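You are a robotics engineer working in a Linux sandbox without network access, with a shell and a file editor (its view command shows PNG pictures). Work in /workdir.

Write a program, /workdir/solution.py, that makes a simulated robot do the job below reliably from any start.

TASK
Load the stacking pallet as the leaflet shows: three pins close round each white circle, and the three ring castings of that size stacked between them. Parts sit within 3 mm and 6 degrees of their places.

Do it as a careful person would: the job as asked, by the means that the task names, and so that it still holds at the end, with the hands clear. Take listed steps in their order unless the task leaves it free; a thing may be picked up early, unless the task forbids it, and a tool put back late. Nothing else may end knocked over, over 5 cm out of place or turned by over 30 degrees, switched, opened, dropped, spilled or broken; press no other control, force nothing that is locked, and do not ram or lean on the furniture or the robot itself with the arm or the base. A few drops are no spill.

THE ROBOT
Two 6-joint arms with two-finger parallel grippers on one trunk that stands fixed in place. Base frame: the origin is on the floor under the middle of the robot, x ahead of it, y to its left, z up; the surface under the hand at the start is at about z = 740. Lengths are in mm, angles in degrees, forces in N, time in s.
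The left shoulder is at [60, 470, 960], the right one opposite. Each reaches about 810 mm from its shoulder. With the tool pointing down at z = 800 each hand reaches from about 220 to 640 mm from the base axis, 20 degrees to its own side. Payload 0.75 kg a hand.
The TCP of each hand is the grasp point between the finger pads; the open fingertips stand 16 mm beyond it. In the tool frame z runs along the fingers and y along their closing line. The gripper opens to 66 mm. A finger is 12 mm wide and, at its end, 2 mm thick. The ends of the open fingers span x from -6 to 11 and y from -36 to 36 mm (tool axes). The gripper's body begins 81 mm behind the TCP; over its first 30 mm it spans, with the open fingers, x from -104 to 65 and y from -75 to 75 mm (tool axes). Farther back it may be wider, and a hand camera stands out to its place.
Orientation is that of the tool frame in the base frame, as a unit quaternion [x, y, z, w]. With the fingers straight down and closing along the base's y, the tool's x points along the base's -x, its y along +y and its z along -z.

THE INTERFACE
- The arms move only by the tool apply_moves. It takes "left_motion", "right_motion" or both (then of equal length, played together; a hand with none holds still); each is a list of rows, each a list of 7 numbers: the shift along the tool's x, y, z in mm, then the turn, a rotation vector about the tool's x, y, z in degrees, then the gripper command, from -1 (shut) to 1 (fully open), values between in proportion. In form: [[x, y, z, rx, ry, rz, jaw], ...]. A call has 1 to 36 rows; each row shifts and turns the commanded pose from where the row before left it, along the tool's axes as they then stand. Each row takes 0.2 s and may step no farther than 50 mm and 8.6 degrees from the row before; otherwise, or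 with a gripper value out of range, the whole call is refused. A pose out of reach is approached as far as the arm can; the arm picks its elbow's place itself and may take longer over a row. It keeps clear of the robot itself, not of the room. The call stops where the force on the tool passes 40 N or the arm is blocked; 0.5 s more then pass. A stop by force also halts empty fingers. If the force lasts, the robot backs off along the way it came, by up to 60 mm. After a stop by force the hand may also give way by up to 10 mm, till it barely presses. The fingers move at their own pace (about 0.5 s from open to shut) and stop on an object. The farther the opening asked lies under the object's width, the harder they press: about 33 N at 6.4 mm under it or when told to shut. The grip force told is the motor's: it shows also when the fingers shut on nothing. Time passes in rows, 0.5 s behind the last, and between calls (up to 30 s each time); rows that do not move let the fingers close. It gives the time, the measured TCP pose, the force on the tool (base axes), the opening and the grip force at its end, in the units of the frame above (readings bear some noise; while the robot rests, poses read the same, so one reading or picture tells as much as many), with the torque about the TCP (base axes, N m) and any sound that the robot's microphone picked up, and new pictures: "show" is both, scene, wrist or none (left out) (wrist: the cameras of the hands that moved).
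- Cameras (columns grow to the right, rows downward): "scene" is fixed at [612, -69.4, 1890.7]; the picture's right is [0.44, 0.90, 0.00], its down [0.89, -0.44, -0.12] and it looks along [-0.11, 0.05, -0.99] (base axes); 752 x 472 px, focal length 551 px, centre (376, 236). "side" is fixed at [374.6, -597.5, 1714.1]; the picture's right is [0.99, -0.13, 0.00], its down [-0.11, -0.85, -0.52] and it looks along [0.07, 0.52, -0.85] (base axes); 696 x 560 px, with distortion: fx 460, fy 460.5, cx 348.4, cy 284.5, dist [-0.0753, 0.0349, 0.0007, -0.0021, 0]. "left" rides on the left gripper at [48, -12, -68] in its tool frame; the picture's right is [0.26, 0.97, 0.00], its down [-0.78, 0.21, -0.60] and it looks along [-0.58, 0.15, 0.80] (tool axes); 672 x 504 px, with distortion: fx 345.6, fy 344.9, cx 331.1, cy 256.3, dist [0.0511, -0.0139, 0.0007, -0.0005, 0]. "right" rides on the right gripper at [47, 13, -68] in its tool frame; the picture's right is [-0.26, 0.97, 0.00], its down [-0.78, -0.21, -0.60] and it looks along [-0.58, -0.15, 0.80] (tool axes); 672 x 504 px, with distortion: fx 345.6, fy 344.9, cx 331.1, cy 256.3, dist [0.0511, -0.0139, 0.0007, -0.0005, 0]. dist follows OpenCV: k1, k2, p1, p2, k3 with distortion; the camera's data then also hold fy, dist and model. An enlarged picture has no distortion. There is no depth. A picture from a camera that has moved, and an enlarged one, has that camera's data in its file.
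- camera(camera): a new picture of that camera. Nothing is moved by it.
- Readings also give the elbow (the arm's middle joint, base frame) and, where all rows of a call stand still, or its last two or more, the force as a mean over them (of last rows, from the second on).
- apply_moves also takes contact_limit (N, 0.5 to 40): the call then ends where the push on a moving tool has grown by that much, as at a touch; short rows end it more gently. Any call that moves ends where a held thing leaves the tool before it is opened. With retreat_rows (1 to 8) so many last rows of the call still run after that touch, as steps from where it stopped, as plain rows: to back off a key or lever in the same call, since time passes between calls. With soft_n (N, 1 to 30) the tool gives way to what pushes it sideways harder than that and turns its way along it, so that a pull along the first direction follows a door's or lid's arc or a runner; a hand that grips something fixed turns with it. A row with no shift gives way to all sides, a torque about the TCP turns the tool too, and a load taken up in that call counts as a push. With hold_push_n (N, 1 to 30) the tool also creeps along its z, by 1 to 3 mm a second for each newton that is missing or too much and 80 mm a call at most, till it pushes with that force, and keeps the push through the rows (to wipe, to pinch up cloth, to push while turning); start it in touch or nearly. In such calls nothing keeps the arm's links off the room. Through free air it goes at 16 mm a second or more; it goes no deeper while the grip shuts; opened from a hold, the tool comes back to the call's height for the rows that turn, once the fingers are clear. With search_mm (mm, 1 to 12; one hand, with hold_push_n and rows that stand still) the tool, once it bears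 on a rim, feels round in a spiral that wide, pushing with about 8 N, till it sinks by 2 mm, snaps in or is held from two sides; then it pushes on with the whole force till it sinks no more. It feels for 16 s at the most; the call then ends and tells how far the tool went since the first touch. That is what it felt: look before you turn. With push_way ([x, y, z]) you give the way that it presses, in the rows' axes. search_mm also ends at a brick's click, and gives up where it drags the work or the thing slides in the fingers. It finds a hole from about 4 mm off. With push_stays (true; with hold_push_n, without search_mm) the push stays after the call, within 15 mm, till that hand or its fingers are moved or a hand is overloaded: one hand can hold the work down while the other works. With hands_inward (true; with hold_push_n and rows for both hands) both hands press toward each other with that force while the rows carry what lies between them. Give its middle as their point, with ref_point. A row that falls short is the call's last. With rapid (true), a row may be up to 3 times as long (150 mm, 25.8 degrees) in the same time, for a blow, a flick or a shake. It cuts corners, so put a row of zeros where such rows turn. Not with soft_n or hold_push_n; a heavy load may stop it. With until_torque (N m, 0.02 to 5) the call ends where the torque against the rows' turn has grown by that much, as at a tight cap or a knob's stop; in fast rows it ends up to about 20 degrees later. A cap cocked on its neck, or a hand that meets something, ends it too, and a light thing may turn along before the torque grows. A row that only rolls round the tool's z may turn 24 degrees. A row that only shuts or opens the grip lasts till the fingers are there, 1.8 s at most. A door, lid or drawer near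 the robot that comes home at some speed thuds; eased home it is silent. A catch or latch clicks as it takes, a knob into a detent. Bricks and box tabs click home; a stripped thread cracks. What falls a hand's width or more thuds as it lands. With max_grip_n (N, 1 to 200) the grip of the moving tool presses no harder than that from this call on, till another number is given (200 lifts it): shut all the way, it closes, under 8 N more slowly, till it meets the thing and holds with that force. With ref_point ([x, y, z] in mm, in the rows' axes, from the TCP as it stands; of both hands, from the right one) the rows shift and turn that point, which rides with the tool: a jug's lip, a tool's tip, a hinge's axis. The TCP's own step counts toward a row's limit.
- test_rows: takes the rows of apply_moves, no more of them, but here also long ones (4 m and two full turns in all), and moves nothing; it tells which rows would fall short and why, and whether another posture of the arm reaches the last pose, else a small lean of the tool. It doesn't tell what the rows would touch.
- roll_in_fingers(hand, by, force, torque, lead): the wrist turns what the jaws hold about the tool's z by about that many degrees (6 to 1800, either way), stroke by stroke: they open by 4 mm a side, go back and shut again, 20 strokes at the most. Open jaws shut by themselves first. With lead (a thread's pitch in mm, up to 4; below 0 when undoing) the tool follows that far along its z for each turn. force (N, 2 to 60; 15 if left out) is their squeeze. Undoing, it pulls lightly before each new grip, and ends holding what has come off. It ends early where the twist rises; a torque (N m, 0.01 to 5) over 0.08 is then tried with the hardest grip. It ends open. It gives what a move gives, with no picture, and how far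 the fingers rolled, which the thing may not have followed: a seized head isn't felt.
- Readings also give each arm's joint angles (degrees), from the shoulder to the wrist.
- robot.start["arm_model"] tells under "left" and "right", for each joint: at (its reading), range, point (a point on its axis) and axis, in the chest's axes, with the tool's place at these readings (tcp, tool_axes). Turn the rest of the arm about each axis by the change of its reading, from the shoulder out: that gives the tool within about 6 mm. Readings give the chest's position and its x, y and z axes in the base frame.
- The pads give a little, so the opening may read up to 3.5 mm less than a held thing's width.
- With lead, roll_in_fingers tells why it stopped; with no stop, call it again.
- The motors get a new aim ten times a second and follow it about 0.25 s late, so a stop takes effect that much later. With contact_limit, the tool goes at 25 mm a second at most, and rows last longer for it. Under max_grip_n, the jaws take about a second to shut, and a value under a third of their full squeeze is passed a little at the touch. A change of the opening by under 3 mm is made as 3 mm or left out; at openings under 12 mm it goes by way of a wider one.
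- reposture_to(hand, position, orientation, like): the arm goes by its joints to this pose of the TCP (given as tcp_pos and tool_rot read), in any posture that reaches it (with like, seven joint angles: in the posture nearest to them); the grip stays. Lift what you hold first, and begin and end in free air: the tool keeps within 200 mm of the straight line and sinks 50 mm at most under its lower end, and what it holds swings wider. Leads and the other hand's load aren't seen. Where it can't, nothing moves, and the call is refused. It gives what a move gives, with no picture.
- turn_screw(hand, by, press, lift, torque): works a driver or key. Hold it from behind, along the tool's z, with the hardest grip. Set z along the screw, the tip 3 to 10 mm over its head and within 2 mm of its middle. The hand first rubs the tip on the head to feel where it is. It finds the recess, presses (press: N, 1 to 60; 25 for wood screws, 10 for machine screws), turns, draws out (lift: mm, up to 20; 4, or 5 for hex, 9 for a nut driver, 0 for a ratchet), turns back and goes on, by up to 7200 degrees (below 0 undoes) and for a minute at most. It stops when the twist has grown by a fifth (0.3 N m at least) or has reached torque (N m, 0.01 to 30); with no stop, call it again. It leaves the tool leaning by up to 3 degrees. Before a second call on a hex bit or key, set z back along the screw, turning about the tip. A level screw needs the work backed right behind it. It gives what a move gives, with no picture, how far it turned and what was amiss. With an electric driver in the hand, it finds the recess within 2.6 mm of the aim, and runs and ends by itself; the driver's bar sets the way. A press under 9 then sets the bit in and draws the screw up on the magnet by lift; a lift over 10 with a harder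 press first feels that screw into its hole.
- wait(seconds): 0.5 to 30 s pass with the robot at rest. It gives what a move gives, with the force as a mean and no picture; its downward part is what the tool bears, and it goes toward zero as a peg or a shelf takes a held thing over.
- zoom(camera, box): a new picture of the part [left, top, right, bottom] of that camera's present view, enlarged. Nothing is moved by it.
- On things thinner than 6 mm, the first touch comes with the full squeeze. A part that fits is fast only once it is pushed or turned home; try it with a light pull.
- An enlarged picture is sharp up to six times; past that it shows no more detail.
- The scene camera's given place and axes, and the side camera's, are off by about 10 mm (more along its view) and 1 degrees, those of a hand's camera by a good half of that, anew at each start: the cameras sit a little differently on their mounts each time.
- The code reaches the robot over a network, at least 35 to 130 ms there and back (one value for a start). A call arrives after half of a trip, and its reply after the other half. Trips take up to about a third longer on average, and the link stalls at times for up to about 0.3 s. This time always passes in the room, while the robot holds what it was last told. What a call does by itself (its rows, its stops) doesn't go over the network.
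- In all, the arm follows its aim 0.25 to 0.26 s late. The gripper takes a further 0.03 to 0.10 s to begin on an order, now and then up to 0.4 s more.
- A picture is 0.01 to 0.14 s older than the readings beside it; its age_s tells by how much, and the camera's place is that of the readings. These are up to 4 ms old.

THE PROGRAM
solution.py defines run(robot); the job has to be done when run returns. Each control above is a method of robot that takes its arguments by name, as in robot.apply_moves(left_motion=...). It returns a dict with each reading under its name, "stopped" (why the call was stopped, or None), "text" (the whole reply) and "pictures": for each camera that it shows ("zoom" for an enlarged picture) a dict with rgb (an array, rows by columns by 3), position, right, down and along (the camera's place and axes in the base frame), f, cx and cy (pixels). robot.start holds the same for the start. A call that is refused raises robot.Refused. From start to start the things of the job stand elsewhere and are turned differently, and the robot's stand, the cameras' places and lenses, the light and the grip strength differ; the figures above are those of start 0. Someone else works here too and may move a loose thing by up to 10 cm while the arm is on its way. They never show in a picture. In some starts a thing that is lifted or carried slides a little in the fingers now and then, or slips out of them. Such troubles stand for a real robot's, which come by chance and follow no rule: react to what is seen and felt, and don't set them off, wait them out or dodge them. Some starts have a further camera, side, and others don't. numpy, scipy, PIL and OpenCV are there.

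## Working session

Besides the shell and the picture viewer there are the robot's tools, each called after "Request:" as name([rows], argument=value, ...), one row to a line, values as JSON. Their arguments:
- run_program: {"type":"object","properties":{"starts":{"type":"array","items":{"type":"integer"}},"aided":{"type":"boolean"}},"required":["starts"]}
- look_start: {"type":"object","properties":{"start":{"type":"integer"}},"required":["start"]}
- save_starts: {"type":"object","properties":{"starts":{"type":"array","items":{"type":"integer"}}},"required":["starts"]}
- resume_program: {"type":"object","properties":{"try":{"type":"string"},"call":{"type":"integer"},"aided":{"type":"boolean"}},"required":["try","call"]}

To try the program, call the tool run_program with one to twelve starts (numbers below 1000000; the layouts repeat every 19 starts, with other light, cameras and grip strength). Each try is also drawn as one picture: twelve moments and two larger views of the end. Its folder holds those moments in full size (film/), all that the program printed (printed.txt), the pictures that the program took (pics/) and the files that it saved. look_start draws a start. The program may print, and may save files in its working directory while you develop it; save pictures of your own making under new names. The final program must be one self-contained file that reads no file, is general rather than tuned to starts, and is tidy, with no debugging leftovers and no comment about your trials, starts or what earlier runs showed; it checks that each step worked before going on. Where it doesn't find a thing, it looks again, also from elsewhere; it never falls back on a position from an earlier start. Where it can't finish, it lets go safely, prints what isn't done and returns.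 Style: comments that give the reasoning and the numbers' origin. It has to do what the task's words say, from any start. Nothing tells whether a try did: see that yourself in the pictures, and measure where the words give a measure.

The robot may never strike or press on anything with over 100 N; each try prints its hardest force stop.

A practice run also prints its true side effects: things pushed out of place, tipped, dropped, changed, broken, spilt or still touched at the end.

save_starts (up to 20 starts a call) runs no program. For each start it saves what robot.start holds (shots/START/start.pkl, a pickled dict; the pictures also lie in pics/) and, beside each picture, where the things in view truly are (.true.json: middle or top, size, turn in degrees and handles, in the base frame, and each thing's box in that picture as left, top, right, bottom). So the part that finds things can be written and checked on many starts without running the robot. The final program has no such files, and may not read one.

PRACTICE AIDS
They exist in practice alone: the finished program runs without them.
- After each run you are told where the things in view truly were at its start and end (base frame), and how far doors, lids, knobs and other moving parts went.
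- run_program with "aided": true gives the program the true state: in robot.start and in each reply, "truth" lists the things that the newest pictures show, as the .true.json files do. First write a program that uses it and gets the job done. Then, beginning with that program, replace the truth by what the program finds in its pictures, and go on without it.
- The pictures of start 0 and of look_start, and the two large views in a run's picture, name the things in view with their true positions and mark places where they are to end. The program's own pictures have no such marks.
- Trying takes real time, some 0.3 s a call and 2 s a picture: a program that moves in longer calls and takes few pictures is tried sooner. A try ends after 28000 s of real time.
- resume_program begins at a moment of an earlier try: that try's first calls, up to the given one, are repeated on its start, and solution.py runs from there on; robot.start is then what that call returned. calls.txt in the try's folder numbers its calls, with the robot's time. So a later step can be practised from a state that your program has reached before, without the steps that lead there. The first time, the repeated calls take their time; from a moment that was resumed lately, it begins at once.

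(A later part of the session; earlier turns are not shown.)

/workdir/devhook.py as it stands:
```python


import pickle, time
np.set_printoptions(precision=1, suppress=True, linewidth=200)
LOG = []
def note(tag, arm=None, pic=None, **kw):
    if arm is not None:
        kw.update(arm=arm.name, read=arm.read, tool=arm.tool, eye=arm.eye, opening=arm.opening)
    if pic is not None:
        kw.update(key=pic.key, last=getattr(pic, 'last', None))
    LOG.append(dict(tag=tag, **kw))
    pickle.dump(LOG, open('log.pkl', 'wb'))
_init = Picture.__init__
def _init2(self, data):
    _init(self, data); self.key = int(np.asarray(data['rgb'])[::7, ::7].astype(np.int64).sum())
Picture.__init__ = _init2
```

```bash
cd /workdir && ls && cat mk.sh && wc -l vis.py arm.py plan.py job.py devhook.py dev.py && cat vis.py
```

```text
arm.py
arm0.py
dev.py
devhook.py
exp.py
job.py
layouts.pkl
mk.sh
o1.txt
o2.txt
pics
plan.py
runs
shots
solution.py
start0
t1.py
t10.py
t2.py
t3.py
t4.py
t5.py
t6.py
t7.py
t8.py
t9.py
v
vis.py
cd /workdir; cat vis.py arm.py plan.py job.py devhook.py > solution.py; python3 -c "import solution"
  706 vis.py
  299 arm.py
  138 plan.py
  541 job.py
   16 devhook.py
   49 dev.py
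 1749 total
import copy
from collections import namedtuple
from functools import lru_cache

import cv2
import numpy as np
from scipy.spatial import ConvexHull
from scipy.spatial.transform import Rotation

# ----------------------------------------------------------------------------
# Geometry. Lengths are mm, poses are 4 x 4 matrices.
# ----------------------------------------------------------------------------

X, Y, Z = np.eye(3)


def rot(vector):
    return cv2.Rodrigues(np.asarray(vector, float))[0]


def rotvec(matrix):
    return Rotation.from_matrix(matrix).as_rotvec()


def pose(R, p):
    T = np.eye(4)
    T[:3, :3], T[:3, 3] = R, p
    return T


def shift(p):
    return pose(np.eye(3), p)


def flat_pose(x, y, z, yaw=0.0):
    return pose(rot(Z * yaw), [x, y, z])


def twist(x):
    return pose(rot(x[:3]), x[3:])


def inv(T):
    return pose(T[:3, :3].T, -T[:3, :3].T @ T[:3, 3])


def apply(T, points):
    return np.asarray(points, float) @ T[:3, :3].T + T[:3, 3]


def norm(v):
    return np.linalg.norm(v, axis=-1)


def wrap(angle):
    return (angle + np.pi) % (2 * np.pi) - np.pi


def turn_onto(a, b):
    """The smallest rotation that takes unit vector a to unit vector b."""
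    axis = np.cross(a, b)
    return rot(axis / max(norm(axis), 1e-12) * np.arctan2(norm(axis), a @ b))


def difference(A, B):
    """The small turn and shift, in A's frame, that lead from pose A to pose B."""
    D = inv(A) @ B
    return np.r_[rotvec(D[:3, :3]), D[:3, 3]]


def adjoint(T):
    """Carries a small turn and shift from the frame T into the frame that T is given in."""
    R, p = T[:3, :3], T[:3, 3]
    return np.block([[R, np.zeros((3, 3))], [np.cross(p, R.T).T, R]])


def spread(degrees, mm):
    """A pose's covariance from its standard errors, one for all axes or one for each."""
    return np.diag(np.r_[np.radians(degrees) * np.ones(3), mm * np.ones(3)] ** 2)


def carried(T, covariance):
    return adjoint(T) @ covariance @ adjoint(T).T


def hull_of(points):
    return points[ConvexHull(points).vertices]


def around(radius, degrees):
    a = np.radians(np.asarray(degrees, float))
    return np.stack([radius * np.cos(a), radius * np.sin(a), 0 * a], -1)


# ----------------------------------------------------------------------------
# The parts' shapes, measured in enlarged pictures. Every part's frame has its
# origin in the middle of its top face, with z up.
# ----------------------------------------------------------------------------

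TABLE_Z = 740.0

RING_R = (42.0, 36.0, 30.0)  # large, medium, small: circles 1, 2, 3
BORE_R = (27.9, 22.9, 17.9)
RING_H, TOP_CHAMFER, FOOT_CHAMFER = 16.0, 1.05, 1.35

# Pallet: y runs from circle 3 to circle 1. Six holes lie round each circle; the
# three close ones take the pins and leave a ring 1.2 mm of play.
PALLET_H = 24.0
PALLET_BOX = np.array([[-76.0, -174.3], [76.0, 186.2]])
CIRCLES = np.array([[0.0, 118.0, 0.0], [0.0, 0.0, 0.0], [0.0, -109.0, 0.0]])
PIN_HOLES = np.array([c + around(r + 8.2, [0, 120, -120]) for c, r in zip(CIRCLES, RING_R)])
SPARE_HOLES = np.array([c + around(r + 17.2, [180, 60, -60]) for c, r in zip(CIRCLES, RING_R)])
HOLES = np.concatenate([PIN_HOLES.reshape(-1, 3), SPARE_HOLES.reshape(-1, 3)])
HOLE_R = 6.15  # outer edge of the chamfer
LINE_WIDTH = 2.5  # the white circle; its outer edge is the ring's

# The leaflet is A3 and leans back on a stand.
LEAFLET_HALF, LEAFLET_SLOPE = 212.0, np.radians(60)

# The block that holds the pins in a 3 x 3 grid.
BLOCK_HALF, BLOCK_H = 62.0, 22.0
BLOCK_BOX = np.outer([-1, 1], [BLOCK_HALF] * 2)
BLOCK_HOLES = np.array([[x, y, 0.0] for x in (-44, 0, 44) for y in (-44, 0, 44)])

PIN_R, PIN_LENGTH, PIN_ABOVE = 7.0, 71.0, 55.0  # PIN_ABOVE: what stands out of a hole
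PIN_TOP_R, PIN_CONE, SPIGOT_R, SPIGOT_LENGTH = 3.85, 8.0, 5.0, PIN_LENGTH - PIN_ABOVE
PINS_TOP_Z = TABLE_Z + PALLET_H + PIN_ABOVE

# Three straight edges that outline a finger for the hand's camera: tool frame,
# with y counted from the gripping face.
FINGER_EDGES = np.array([[[8.82, 1.81, 16], [16.15, 17.26, -20]],
                         [[-0.97, 0.0, 16], [8.82, 0.0, 16]],
                         [[-13.82, 3.44, -20], [-0.97, 0.0, 16]]])


# ----------------------------------------------------------------------------
# Pictures, and laying a part's outline over one.
# ----------------------------------------------------------------------------

class Picture:
    def __init__(self, data):
        rgb = cv2.GaussianBlur(np.asarray(data["rgb"], np.float32), (0, 0), 0.7)
        self.rgb = rgb
        # Logarithms and ratios, so that shade and exposure matter little.
        self.light = np.log(rgb.mean(2) + 10)
        self.green = np.log(rgb[..., 1] + 10) - np.log(rgb[..., 0] + 10)
        self.blue = np.log(rgb[..., 2] + 10) - self.light
        self.size = np.array(self.light.shape[::-1])
        self.f = np.array([data["f"], data.get("fy", data["f"])], float)
        self.c = np.array([data["cx"], data["cy"]], float) - 0.5
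        self.dist = np.array(data.get("dist", np.zeros(5)), float)
        axes = np.column_stack([data["right"], data["down"], data["along"]])
        self.pose = pose(Rotation.from_matrix(axes).as_matrix(), data["position"])
        self.free = np.ones(self.light.shape, np.uint8)  # 0 where something is known to be in the way

    def copy(self):
        twin = copy.copy(self)
        twin.free = self.free.copy()
        return twin

    def project(self, points):
        depth = np.maximum(points[..., 2], 1e-3)
        x, y = np.clip(points[..., 0] / depth, -3, 3), np.clip(points[..., 1] / depth, -3, 3)
        k1, k2, p1, p2 = self.dist[:4]
        r2 = np.minimum(x * x + y * y, 2.0)
        k = 1 + k1 * r2 + k2 * r2 * r2
        u = x * k + 2 * p1 * x * y + p2 * (r2 + 2 * x * x)
        v = y * k + 2 * p2 * x * y + p1 * (r2 + 2 * y * y)
        return np.where(points[..., 2:] > 1, np.stack([u, v], -1) * self.f + self.c, -999.0)

    def rays(self, pixels):
        K = np.array([[self.f[0], 0, self.c[0]], [0, self.f[1], self.c[1]], [0, 0, 1]])
        xy = cv2.undistortPoints(np.asarray(pixels, float).reshape(-1, 1, 2), K, self.dist)[:, 0]
        rays = np.column_stack([xy, np.ones(len(xy))])
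        return rays / norm(rays)[:, None]

    def visible(self, pixels, margin=3):
        inside = np.all((pixels >= margin) & (pixels <= self.size - 1 - margin), axis=-1)
        at = np.clip(np.round(pixels), 0, self.size - 1).astype(int)
        return inside & (self.free[at[..., 1], at[..., 0]] > 0)

    def hide(self, points, grow=4):
        """Rule out what the hull of these points (camera frame) covers."""
        points = points[points[:, 2] > 5]
        if len(points) > 2:
            hull = cv2.convexHull(np.round(self.project(points)).astype(np.int32))
            cv2.fillConvexPoly(self.free, hull, 0)
            cv2.polylines(self.free, [hull], True, 0, 2 * grow)

    def sample(self, image, pixels):
        pixels = pixels.astype(np.float32)
        return cv2.remap(image, pixels[..., 0], pixels[..., 1], cv2.INTER_LINEAR, borderMode=cv2.BORDER_REPLICATE)

    def plan_view(self, T, xs, ys):
        """The pixels that show a grid on the plane z = 0 of the frame T (to camera), and which are seen."""
        grid = np.stack([*np.meshgrid(xs, ys, indexing="ij"), np.zeros((len(xs), len(ys)))], -1)
        pixels = self.project(apply(T, grid))
        return pixels, self.visible(pixels, 1)


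# An outline is three arrays: points, the direction out of the part at each, and the direction along the edge.

def circle_outline(centre, radius, n):
    degrees = (np.arange(n) + 0.5) * 360 / n
    return np.asarray(centre) + around(radius, degrees), around(1, degrees), around(1, degrees + 90)


def line_outline(a, b, out, n):
    a, b = np.asarray(a, float), np.asarray(b, float)
    points = a + np.outer((np.arange(n) + 1) / (n + 1), b - a)
    return points, np.tile(np.asarray(out, float), (n, 1)), np.tile((b - a) / norm(b - a), (n, 1))


def corners_of(box):
    (x0, y0), (x1, y1) = box
    return np.array([[x0, y0, 0], [x1, y0, 0], [x1, y1, 0], [x0, y1, 0]], float)


def slab_outline(box, height, eye_point):
    """A slab's edges against the mat as seen from this point: the foot of a side that shows, else its top."""
    lines, corners = [], corners_of(box)
    for a, b in zip(corners, np.roll(corners, -1, 0)):
        along = (b - a) / norm(b - a)
        out = np.cross(along, Z)
        down = Z * height * ((eye_point - a) @ out > 0)
        lines.append(line_outline(a + 5 * along - down, b - 5 * along - down, out, int(norm(b - a) / 4)))  # the corners are cut off
    return join(lines)


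def join(parts):
    return [np.concatenate(x) for x in zip(*parts)]


def select(outline, keep):
    return [x[keep] for x in outline]


def outline_pixels(pic, T, outline):
    """Where the outline lies in the picture, its outward normals there, and the pixels per mm across it."""
    points, out, along = outline
    uv = pic.project(apply(T, points))
    t = pic.project(apply(T, points + 0.1 * along)) - uv
    normals = np.stack([t[:, 1], -t[:, 0]], 1) / np.maximum(norm(t), 1e-9)[:, None]
    per_mm = np.sum((pic.project(apply(T, points + 0.1 * out)) - uv) * normals, 1) * 10
    return uv, normals * np.where(per_mm < 0, -1, 1)[:, None], np.abs(per_mm)


def search_across(pic, T, outline, reach, response, least, weight=1.0):
    """Look up to `reach` pixels to both sides of each point for the peak of response(read, per_mm).

    read(image, d) gives the image d pixels outward of every place looked at.
    Returns the points, the pixels found, the normals and weights (0: nothing found).
    """
    uv, normals, per_mm = outline_pixels(pic, T, outline)
    if len(uv) == 0:
        return outline[0], uv, normals, np.zeros(0)
    offsets = np.arange(-reach, reach + 0.1, 0.5)

    def read(image, d):
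        return pic.sample(image, uv[:, None] + normals[:, None] * (offsets + d)[..., None])

    values = response(read, per_mm[:, None])
    values = values * pic.visible(uv[:, None] + normals[:, None] * offsets[:, None])
    k = np.clip(values.argmax(1), 1, len(offsets) - 2)
    a, b, c = (values[np.arange(len(k)), k + j] for j in (-1, 0, 1))
    at = offsets[k] + 0.5 * np.clip(0.5 * (a - c) / np.minimum(a - 2 * b + c, -1e-9), -0.5, 0.5)
    found = (b >= np.maximum(a, c)) & (b > least) & (a != 0) & (c != 0) & pic.visible(uv)
    return outline[0], uv + normals * at[:, None], normals, found * weight


def rise(image):
    """The response to an edge where the image is higher outside the part."""
    return lambda read, per_mm: read(image, 1.0) - read(image, -1.0)


def any_edge(pic):
    """The response to an edge of either sign, in brightness or in colour."""
    def response(read, per_mm):
        steps = [weight * rise(image)(read, per_mm) for image, weight in ((pic.light, 1), (pic.green, 1.5), (pic.blue, 1.5))]
        return np.sqrt(np.sum(np.square(steps), 0))
    return response


def solve_pose(pic, T, matches, prior, doubt, scale, rounds=4):
    """The pose (part to camera) that lays points on their pixels, held toward `prior`.

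    doubt: covariance of the prior (three angles, three lengths, in the part's frame).
    Misses beyond `scale` pixels count little. Returns the pose, each point's miss and the pose's covariance.
    """
    points, found, normals, weight = matches
    stiffness = np.linalg.inv(doubt)

    def misses(U):
        return np.sum((pic.project(apply(U, points)) - found) * normals, 1)

    for _ in range(rounds):
        r = misses(T)
        J = np.column_stack([(misses(T @ twist(s)) - r) / s.sum() for s in np.diag([1e-4] * 3 + [1e-2] * 3)])
        w = weight / (1 + (r / scale) ** 2) ** 2
        covariance = np.linalg.inv(J.T @ (J * w[:, None]) + stiffness)
        T = T @ twist(-covariance @ (J.T @ (w * r) + stiffness @ difference(prior, T)))
    return T, misses(T), covariance


def likeliest(pic, T, outline, moves, response, full):
    """Of the poses T @ move, the one that lays most of the outline on edges; `full` is a clear edge's response."""
    normals, per_mm = outline_pixels(pic, T, outline)[1:]
    poses = T @ moves
    uv = pic.project(outline[0] @ poses[:, :3, :3].transpose(0, 2, 1) + poses[:, None, :3, 3])
    values = response(lambda image, d: pic.sample(image, uv + 2 * d * normals), per_mm)
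    return poses[np.argmax(np.sum(np.clip(values, 0, full) * pic.visible(uv), 1))]


Fit = namedtuple("Fit", "pose hits share covariance")


def fit_outline(pic, T, search, prior, doubt, reaches):
    """Search and solve in turns with a shrinking reach; count the points in sight that end on an edge."""
    for reach in reaches:
        matches = search(T, reach)
        T, r, covariance = solve_pose(pic, T, matches, prior, doubt, reach / 3)
    pic.last = (T, matches, r)  # DEV
    hits = int(np.sum((matches[3] > 0) & (np.abs(r) < 1.2)))
    return Fit(T, hits, hits / max(pic.visible(pic.project(apply(T, matches[0]))).sum(), 1), covariance)


# ----------------------------------------------------------------------------
# The fingers
# ----------------------------------------------------------------------------

def finger_outline(opening):
    lines = []
    for side in (1, -1):
        for edge, out, n in zip(FINGER_EDGES, (Y + Z, -Y, -Y), (16, 6, 16)):
            a, b = (edge + Y * opening / 2) * [1, side, 1]
            lines.append(line_outline(a, b, out * [1, side, 1], n))
    return join(lines)


def find_fingers(pic, opening, given):
    """Where the tool truly is for the hand's camera, from the black fingers' outline."""
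    outline = finger_outline(opening)
    normals = outline_pixels(pic, given, outline)[1]
    # The mount is off by some 4 mm, and by more along the view: search four times as far.
    grid = np.stack(np.meshgrid(np.arange(-16, 16.1), np.arange(-16, 16.1), np.arange(-26, 26.1, 2)), -1).reshape(-1, 3)
    uv = pic.project(apply(given, outline[0])[None] + grid[:, None])
    step = pic.sample(pic.light, uv + 4 * normals) - pic.sample(pic.light, uv - 4 * normals)
    score = np.clip(step, -0.2, 0.5).sum(1)
    T = shift(grid[score >= score.max() - 0.5].mean(0)) @ given
    gray = np.exp(pic.light)
    return fit_outline(pic, T, lambda T, reach: search_across(pic, T, outline, reach, rise(gray), 8.0),
                       given, carried(inv(given), spread(0.7, 10.0)), (12, 6, 3))


def finger_shape(opening, side, heights=(16, -20, -45)):
    """Corners of a finger's cross-sections (tool frame). It is a wedge that stops growing 61 mm from its end."""
    corners = []
    for z in heights:
        run = min(16 - z, 61) / 36
< truncated lines 397-472 >
...> np.cos(gate)]:
            T = pose(turn_onto(way, ray), 0) @ prior
            for reach in (9.0, 6.0, 3.0):
                points = apply(T, holes)
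                per_mm = pic.f[0] / np.maximum(points[:, 2], 1)
                gap = norm(pic.project(points)[:, None] - spots[:, :2]) / per_mm[:, None]
                gap[np.abs(np.log(spots[:, 2] / (2 * HOLE_R * per_mm[:, None]))) > 0.6] = np.inf
                near = gap.min(1) < reach
                if near.sum() < 3:
                    break
                matches = (np.repeat(holes, 2, 0), np.repeat(spots[gap.argmin(1), :2], 2, 0), both_ways, np.repeat(near / 2, 2))
                T, r, _ = solve_pose(pic, T, matches, prior, doubt, 3 * reach, rounds=2)
            else:
                d = difference(prior, T)
                score = np.sum(near / (1 + (norm(r.reshape(-1, 2)) / per_mm) ** 2)) - 0.05 * d @ np.linalg.solve(doubt, d)
                if score > best_score:
                    best, best_score = T, score
    return best


def white_line(pic):
    def response(read, per_mm):
        half = LINE_WIDTH / 2 * per_mm + 1.0
        middle = (read(pic.light, 0.0) + read(pic.light, half / 2) + read(pic.light, -half / 2)) / 3
        a, b = read(pic.light, half + 1), read(pic.light, -half - 1)
        return middle - (a + b) / 2 - 0.5 * np.maximum(np.abs(a - b) - 0.06, 0) * 2
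    return response


def fit_pallet(pic, T, prior, doubt, holes, reaches=(6, 3, 2)):
    """Refine the pallet's pose (to camera) on its white circles, the rims of these holes and its edges."""
    circles = join([circle_outline(c, r - LINE_WIDTH / 2, 72) for c, r in zip(CIRCLES, RING_R)])
    rims = join([circle_outline(h, HOLE_R, 20) for h in holes])
    # The far half of a chamfer faces the camera and may be as light as the top: there the dark begins 1 mm lower and farther in.
    sight = rims[0] - inv(T)[:3, 3]
    facing = np.sum(sight * rims[1], 1) / norm(sight)
    rims[0] = rims[0] - np.outer(facing > 0, Z) - rims[1] * (facing > 0)[:, None]
    weight = np.where(facing < -0.15, 0.5, 0.1)

    def search(T, reach):
        return join([search_across(pic, T, circles, reach, white_line(pic), 0.03),
                     search_across(pic, T, rims, reach, rise(pic.light), 0.12, weight),
                     search_across(pic, T, slab_outline(PALLET_BOX, PALLET_H, inv(T)[:3, 3]), reach, rise(pic.green), 0.06, 0.15)])

    return fit_outline(pic, T, search, prior, doubt, reaches)


# ----------------------------------------------------------------------------
# Loose things on the green mat
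# ----------------------------------------------------------------------------

def mat_map(pic, pixels, seen):
    """+1 where the plan view shows something other than the mat, -1 on the mat, 0 where unseen."""
    green = pic.sample(pic.green, pixels)
    # The mat is the greenest thing about, by 0.25 to 0.45; its level changes with the light, so take it from nearby.
    smooth = cv2.blur(np.where(seen, green, -1).astype(np.float32), (5, 5))
    mat = cv2.blur(cv2.dilate(smooth, np.ones((71, 71), np.uint8)), (21, 21))
    return (np.clip((mat - 0.19 - green) / 0.07, -1, 1) * seen).astype(np.float32)


def stamp_grid(half, step):
    line = np.arange(-int(half / step), int(half / step) + 1) * step
    return np.stack(np.meshgrid(line, line, indexing="ij"), -1)


def find_leaflet(pic, camera):
    """The middle of the foot of the leaflet's stand, with x away from the robot; None if it isn't seen."""
    step = 4.0
    xs, ys = np.arange(560, 1000, step), np.arange(-500, 500, step)
    pixels, seen = pic.plan_view(inv(camera) @ shift(Z * TABLE_Z), xs, ys)
    pale = pic.sample(pic.rgb.min(2), pixels) * seen
    white = cv2.morphologyEx((pale > 0.75 * np.percentile(pale, 99)).astype(np.uint8), cv2.MORPH_CLOSE, np.ones((3, 3), np.uint8))
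    white = cv2.morphologyEx(white, cv2.MORPH_OPEN, np.ones((2, 2), np.uint8))
    for contour in sorted(cv2.findContours(white, cv2.RETR_EXTERNAL, cv2.CHAIN_APPROX_NONE)[0], key=cv2.contourArea)[-1:]:
        corners = cv2.approxPolyDP(cv2.convexHull(contour), 3, True)[:, 0, ::-1] * step + [xs[0], ys[0]]
        sides = [(a, b) for a, b in zip(corners, np.roll(corners, 1, 0)) if abs(b[1] - a[1]) > 300]
        for a, b in sorted(sides, key=lambda side: side[0][0] + side[1][0])[:1]:
            return flat_pose(*(a + b) / 2, TABLE_Z, -np.arctan((b[0] - a[0]) / (b[1] - a[1])))
    return None


def find_block(pic, camera, centre, reach, pallet):
    """The block's rough pose within `reach` of centre, as a wooden square with mat round it; and how well it fits."""
    step, z = 2.0, TABLE_Z + BLOCK_H / 2
    xs, ys = (np.arange(c - reach - 90, c + reach + 90, step) for c in centre[:2])
    pixels, seen = pic.plan_view(inv(camera) @ shift(Z * z), xs, ys)
    grid = np.stack([*np.meshgrid(xs, ys, indexing="ij"), np.full(seen.shape, z)], -1)
    seen = seen & (box_gap(apply(inv(pallet), grid)[..., :2], PALLET_BOX) > 8)
    other = mat_map(pic, pixels, seen)
    # The robot and its plate aren't green either, but they are darker than the mat.
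    light = pic.sample(pic.light, pixels)
    if np.any(other < 0):
        other[(other > 0) & (light < np.median(light[other < 0]) - 0.25)] = 0
    yaws = np.radians(np.arange(-45, 45, 2.0))
    stamps = []
    for yaw in yaws:
        d = np.abs(stamp_grid(116, step) @ rot(Z * yaw)[:2, :2]).max(-1) - BLOCK_HALF
        stamps.append(np.where(d < 0, np.where(d > -20, 1.0, 0.3), -1.0 * (d < 18)))
    score, i, j, n = best_placing(other, stamps)
    return flat_pose(xs[i], ys[j], TABLE_Z + BLOCK_H, yaws[n]), score / np.abs(stamps[n]).sum()


def box_gap(xy, box):
    return norm(np.maximum(np.maximum(box[0] - xy, xy - box[1]), 0))


def fit_block(pic, T, prior, doubt, reaches):
    def search(T, reach):
        return search_across(pic, T, slab_outline(BLOCK_BOX, BLOCK_H, inv(T)[:3, 3]), reach, rise(pic.green), 0.06)

    return fit_outline(pic, T, search, prior, doubt, reaches)


OUTER, BORE, RIM = range(3)


def ring_outline(size, eye_point, n=60):
    """A ring's edges as seen from this point (above it) of its frame, and their kinds.

    OUTER and BORE edges lie against what is behind the ring. A RIM parts the top's chamfer from the darker wall below it.
    """
    parts = []
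    for radius, sign, kind, count in ((RING_R[size], 1, OUTER, n), (BORE_R[size], -1, BORE, n * 2 // 3)):
        radial, _, along = circle_outline([0, 0, 0], 1.0, count)
        # The wall's corners from the top down; the edge is the corner that reaches farthest out in the view.
        radii = radius - sign * np.array([TOP_CHAMFER, 0, 0, FOOT_CHAMFER])
        heights = np.array([0, -TOP_CHAMFER, FOOT_CHAMFER - RING_H, -RING_H])
        reach = sign * (radii - (radial @ eye_point)[:, None]) / np.maximum(eye_point[2] - heights, 1)
        corner = reach.argmax(1)
        points = radial * radii[corner, None] + np.outer(heights[corner], Z)
        # Out of the metal, square to the line of sight.
        out = np.cross(along, points - eye_point)
        out *= (np.sign(np.sum(out * (points - radial * (radius - 6 * sign) + Z * RING_H / 2), 1)) / norm(out))[:, None]
        # An edge of the bore counts only where the line of sight passes the bore's other end too.
        sight = points - eye_point
        other_end = eye_point + sight * ((heights[np.where(corner > 1, 1, 2)] - eye_point[2]) / sight[:, 2])[:, None]
        parts.append(select([points, out, along, np.full(count, kind)], (norm(other_end[:, :2]) < radius - 1) | (sign > 0)))
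        wall_shows = sign * (radial @ eye_point - radius) > 0.1 * eye_point[2]
        parts.append(select([radial * radius - Z * TOP_CHAMFER, np.tile(Z, (count, 1)), along, np.full(count, RIM)], wall_shows))
    *outline, kinds = join(parts)
    return outline, kinds


def ring_edge(pic, kinds, behind):
    """The response to a grey casting's edges. behind: "mat" (greener), "lighter" (or greener), or "anything"."""
    def response(read, per_mm):
        light, green = rise(pic.light)(read, per_mm), rise(pic.green)(read, per_mm)
        against = green if behind == "mat" else np.maximum(light if behind == "lighter" else abs(light), 1.5 * green)
        return np.where((kinds == RIM).reshape(np.shape(per_mm)), light, against)
    return response


def fit_ring(pic, T, size, prior, doubt, reaches, behind="mat"):
    """Refine a ring's pose (to camera)."""
    def search(T, reach):
        outline, kinds = ring_outline(size, inv(T)[:3, 3])
        # Where the ring stands on something, its shadow blurs the bore's foot.
        keep = (kinds != BORE) | (outline[0][:, 2] > -RING_H / 2) | (behind == "lighter")
        return search_across(pic, T, select(outline, keep), reach, ring_edge(pic, kinds[keep], behind), 0.04)

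    return fit_outline(pic, T, search, prior, doubt, reaches)


def find_held_ring(pic, eye, size, hold):
    """The pose (to camera) of the ring in the fingers. It may have slid, swung or tipped about the pads."""
    prior = eye @ inv(hold)
    pads = shift(apply(hold, GRIP_POINT))
    # Sliding along the pads and swinging about the vertical both move it along the fingers' heading.
    moves = np.array([pads @ shift([x, 0, z]) @ twist(np.radians([droop, pitch, 0, 0, 0, 0])) @ inv(pads)
                      for x in np.arange(-9, 9.1, 1.5) for z in np.arange(-7.5, 3.1, 1.5)
                      for droop in (-8, -4, 0, 4, 8) for pitch in (-5, 0, 5)])
    outline, kinds = ring_outline(size, inv(prior)[:3, 3])
    doubt = carried(pads, spread(np.array([4, 4, 0.1]), np.array([5, 1.5, 3])))
    fits = [fit_ring(pic, T, size, prior, doubt, (12, 6, 3, 2), "lighter")
            for T in (prior, likeliest(pic, prior, outline, moves, ring_edge(pic, kinds, "lighter"), 0.3))]
    return max(fits, key=lambda fit: fit.hits)


def ring_candidates(pic, camera, xs, ys, size):
    """Places where a ring of this size may lie, the likeliest first."""
    step, radius, bore = xs[1] - xs[0], RING_R[size], BORE_R[size]
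    pixels, seen = pic.plan_view(inv(camera) @ shift(Z * (TABLE_Z + RING_H / 2)), xs, ys)
    d = norm(stamp_grid(radius + 18, step))
    zones = [np.abs(d - (radius + bore) / 2) < 5, d < bore - 7, np.abs(d - radius - 11) < 5]
    stamp = sum(zone * share / zone.sum() for zone, share in zip(zones, (0.5, -0.25, -0.25)))
    score = cv2.filter2D(mat_map(pic, pixels, seen), -1, stamp.astype(np.float32), borderType=cv2.BORDER_CONSTANT)
    peak = np.argwhere((score >= cv2.dilate(score, np.ones((15, 15), np.uint8))) & (score > 0.3))
    found = []
    for i, j in sorted(peak.tolist(), key=lambda ij: -score[ij[0], ij[1]]):
        if all(np.hypot(xs[i] - T[0, 3], ys[j] - T[1, 3]) > 20 for T in found):
            found.append(flat_pose(xs[i], ys[j], TABLE_Z + RING_H))
    return found


def find_rings(pic, camera):
    """All rings that lie on the mat in a far view, as (size, middle of the top face)."""
    xs, ys = np.arange(200, 950, 2.0), np.arange(-750, 750, 2.0)
    fits = []
    for size in range(3):
        for guess in ring_candidates(pic, camera, xs, ys, size):
            prior = inv(camera) @ guess
            fit = fit_ring(pic, prior, size, prior, spread(0.05, np.array([5, 5, 1])), (3, 2, 1.5))
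            if fit.share > 0.7 and fit.hits > 45:
                fits.append((fit.share, size, (camera @ fit.pose)[:3, 3]))
    rings = []
    for _, size, p in sorted(fits, key=lambda fit: -fit[0]):
        if all(norm(p - q) > 40 for _, q in rings):
            rings.append((size, p))
    return rings


# ----------------------------------------------------------------------------
# Pins
# ----------------------------------------------------------------------------

def pin_outline(eye_point, spigot=True):
    """A pin's silhouette and top face as seen from this point of its frame; without the spigot if that is in a hole."""
    bearing, distance = np.degrees(np.arctan2(eye_point[1], eye_point[0])), norm(eye_point[:2])
    stretches = [(0, PIN_TOP_R, -PIN_CONE, PIN_R, 5), (-PIN_CONE, PIN_R, -PIN_ABOVE, PIN_R, 20)]
    # Rims: height, radius, and the bearings from the camera's that show.
    top = np.arange(-60, 61, 20)
    rims = [(0, PIN_TOP_R, np.r_[top, top + 180] if eye_point[2] > 0.2 * distance else top),
            (-PIN_ABOVE, PIN_R, np.array([-80, -65, -50, 50, 65, 80]) + 180 * (eye_point[2] < -PIN_ABOVE))]
    if spigot:
        stretches.append((-PIN_ABOVE - 3, SPIGOT_R, -PIN_LENGTH, SPIGOT_R, 6))
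        rims.append((-PIN_LENGTH, SPIGOT_R, np.arange(-60, 61, 15) + 180 * (eye_point[2] < -PIN_LENGTH)))
    parts = []
    for z0, r0, z1, r1, n in stretches:
        cosine = (r0 + (r1 - r0) * (eye_point[2] - z0) / (z1 - z0)) / distance
        if abs(cosine) < 1:
            for out in around(1, bearing + np.degrees(np.arccos(cosine)) * np.array([1, -1])):
                parts.append(line_outline(out * r0 + Z * z0, out * r1 + Z * z1, out, n))
    for z, radius, degrees in rims:
        parts.append((around(radius, bearing + degrees) + Z * z, around(1, bearing + degrees), around(1, bearing + degrees + 90)))
    return join(parts)


def fit_pin(pic, T, prior, doubt, reaches, spigot=True):
    """Refine a pin's pose (to camera). It mirrors what is round it, so its edges may be of any sign."""
    def search(T, reach):
        return search_across(pic, T, pin_outline(inv(T)[:3, 3], spigot), reach, any_edge(pic), 0.025)

    return fit_outline(pic, T, search, prior, doubt, reaches)


GRIP_POINT = np.array([4.0, 0.0, 11.0])  # the middle of the pads (tool frame)


def in_middle_plane(held):
    """A pin's pose (tool frame) as the closed fingers make it: in their middle plane."""
    axis = held[:3, 2] * [1, 0, 1] / norm(held[::2, 2])
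    return pose(np.column_stack([np.cross(Y, axis), Y, axis]), held[:3, 3] * [1, 0, 1])


def find_held_pin(pic, eye, hold):
    """The pose (to camera) of the pin in the fingers. It may have turned about the pads, or slid along its axis."""
    # Only the finger on the camera's side can be in front of the pin. Its top, which tells a slide from a turn, shows between them.
    pic = pic.copy()
    pic.free[:] = 1
    hide_fingers(pic, eye, 2 * PIN_R + 1, [np.sign(inv(eye)[1, 3])])
    held = in_middle_plane(inv(hold))
    depth = apply(inv(held), GRIP_POINT)[2]
    pads = shift(Z * depth)
    moves = np.array([pads @ pose(rot(Y * turn), 0) @ shift(Z * slid) @ inv(pads)
                      for turn in np.radians(np.arange(-20, 20.1)) for slid in np.arange(depth + 2, 4, 0.75) - 0.0])
    prior = eye @ held
    outline = pin_outline(inv(prior)[:3, 3])
    ends = select(outline, (outline[0][:, 2] < -45) | (outline[0][:, 2] > -PIN_CONE))
    doubt = carried(pads, spread(np.array([1.0, 4, 0.1]), np.array([0.7, 0.4, 1.5])))
    same, moved = (fit_pin(pic, T, T, doubt, (5, 3, 2.5)) for T in (prior, likeliest(pic, prior, ends, moves, any_edge(pic), 0.15)))
    find_held_pin.both = same, moved, pic  # DEV
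    return moved if moved.hits > same.hits + 5 else same
```

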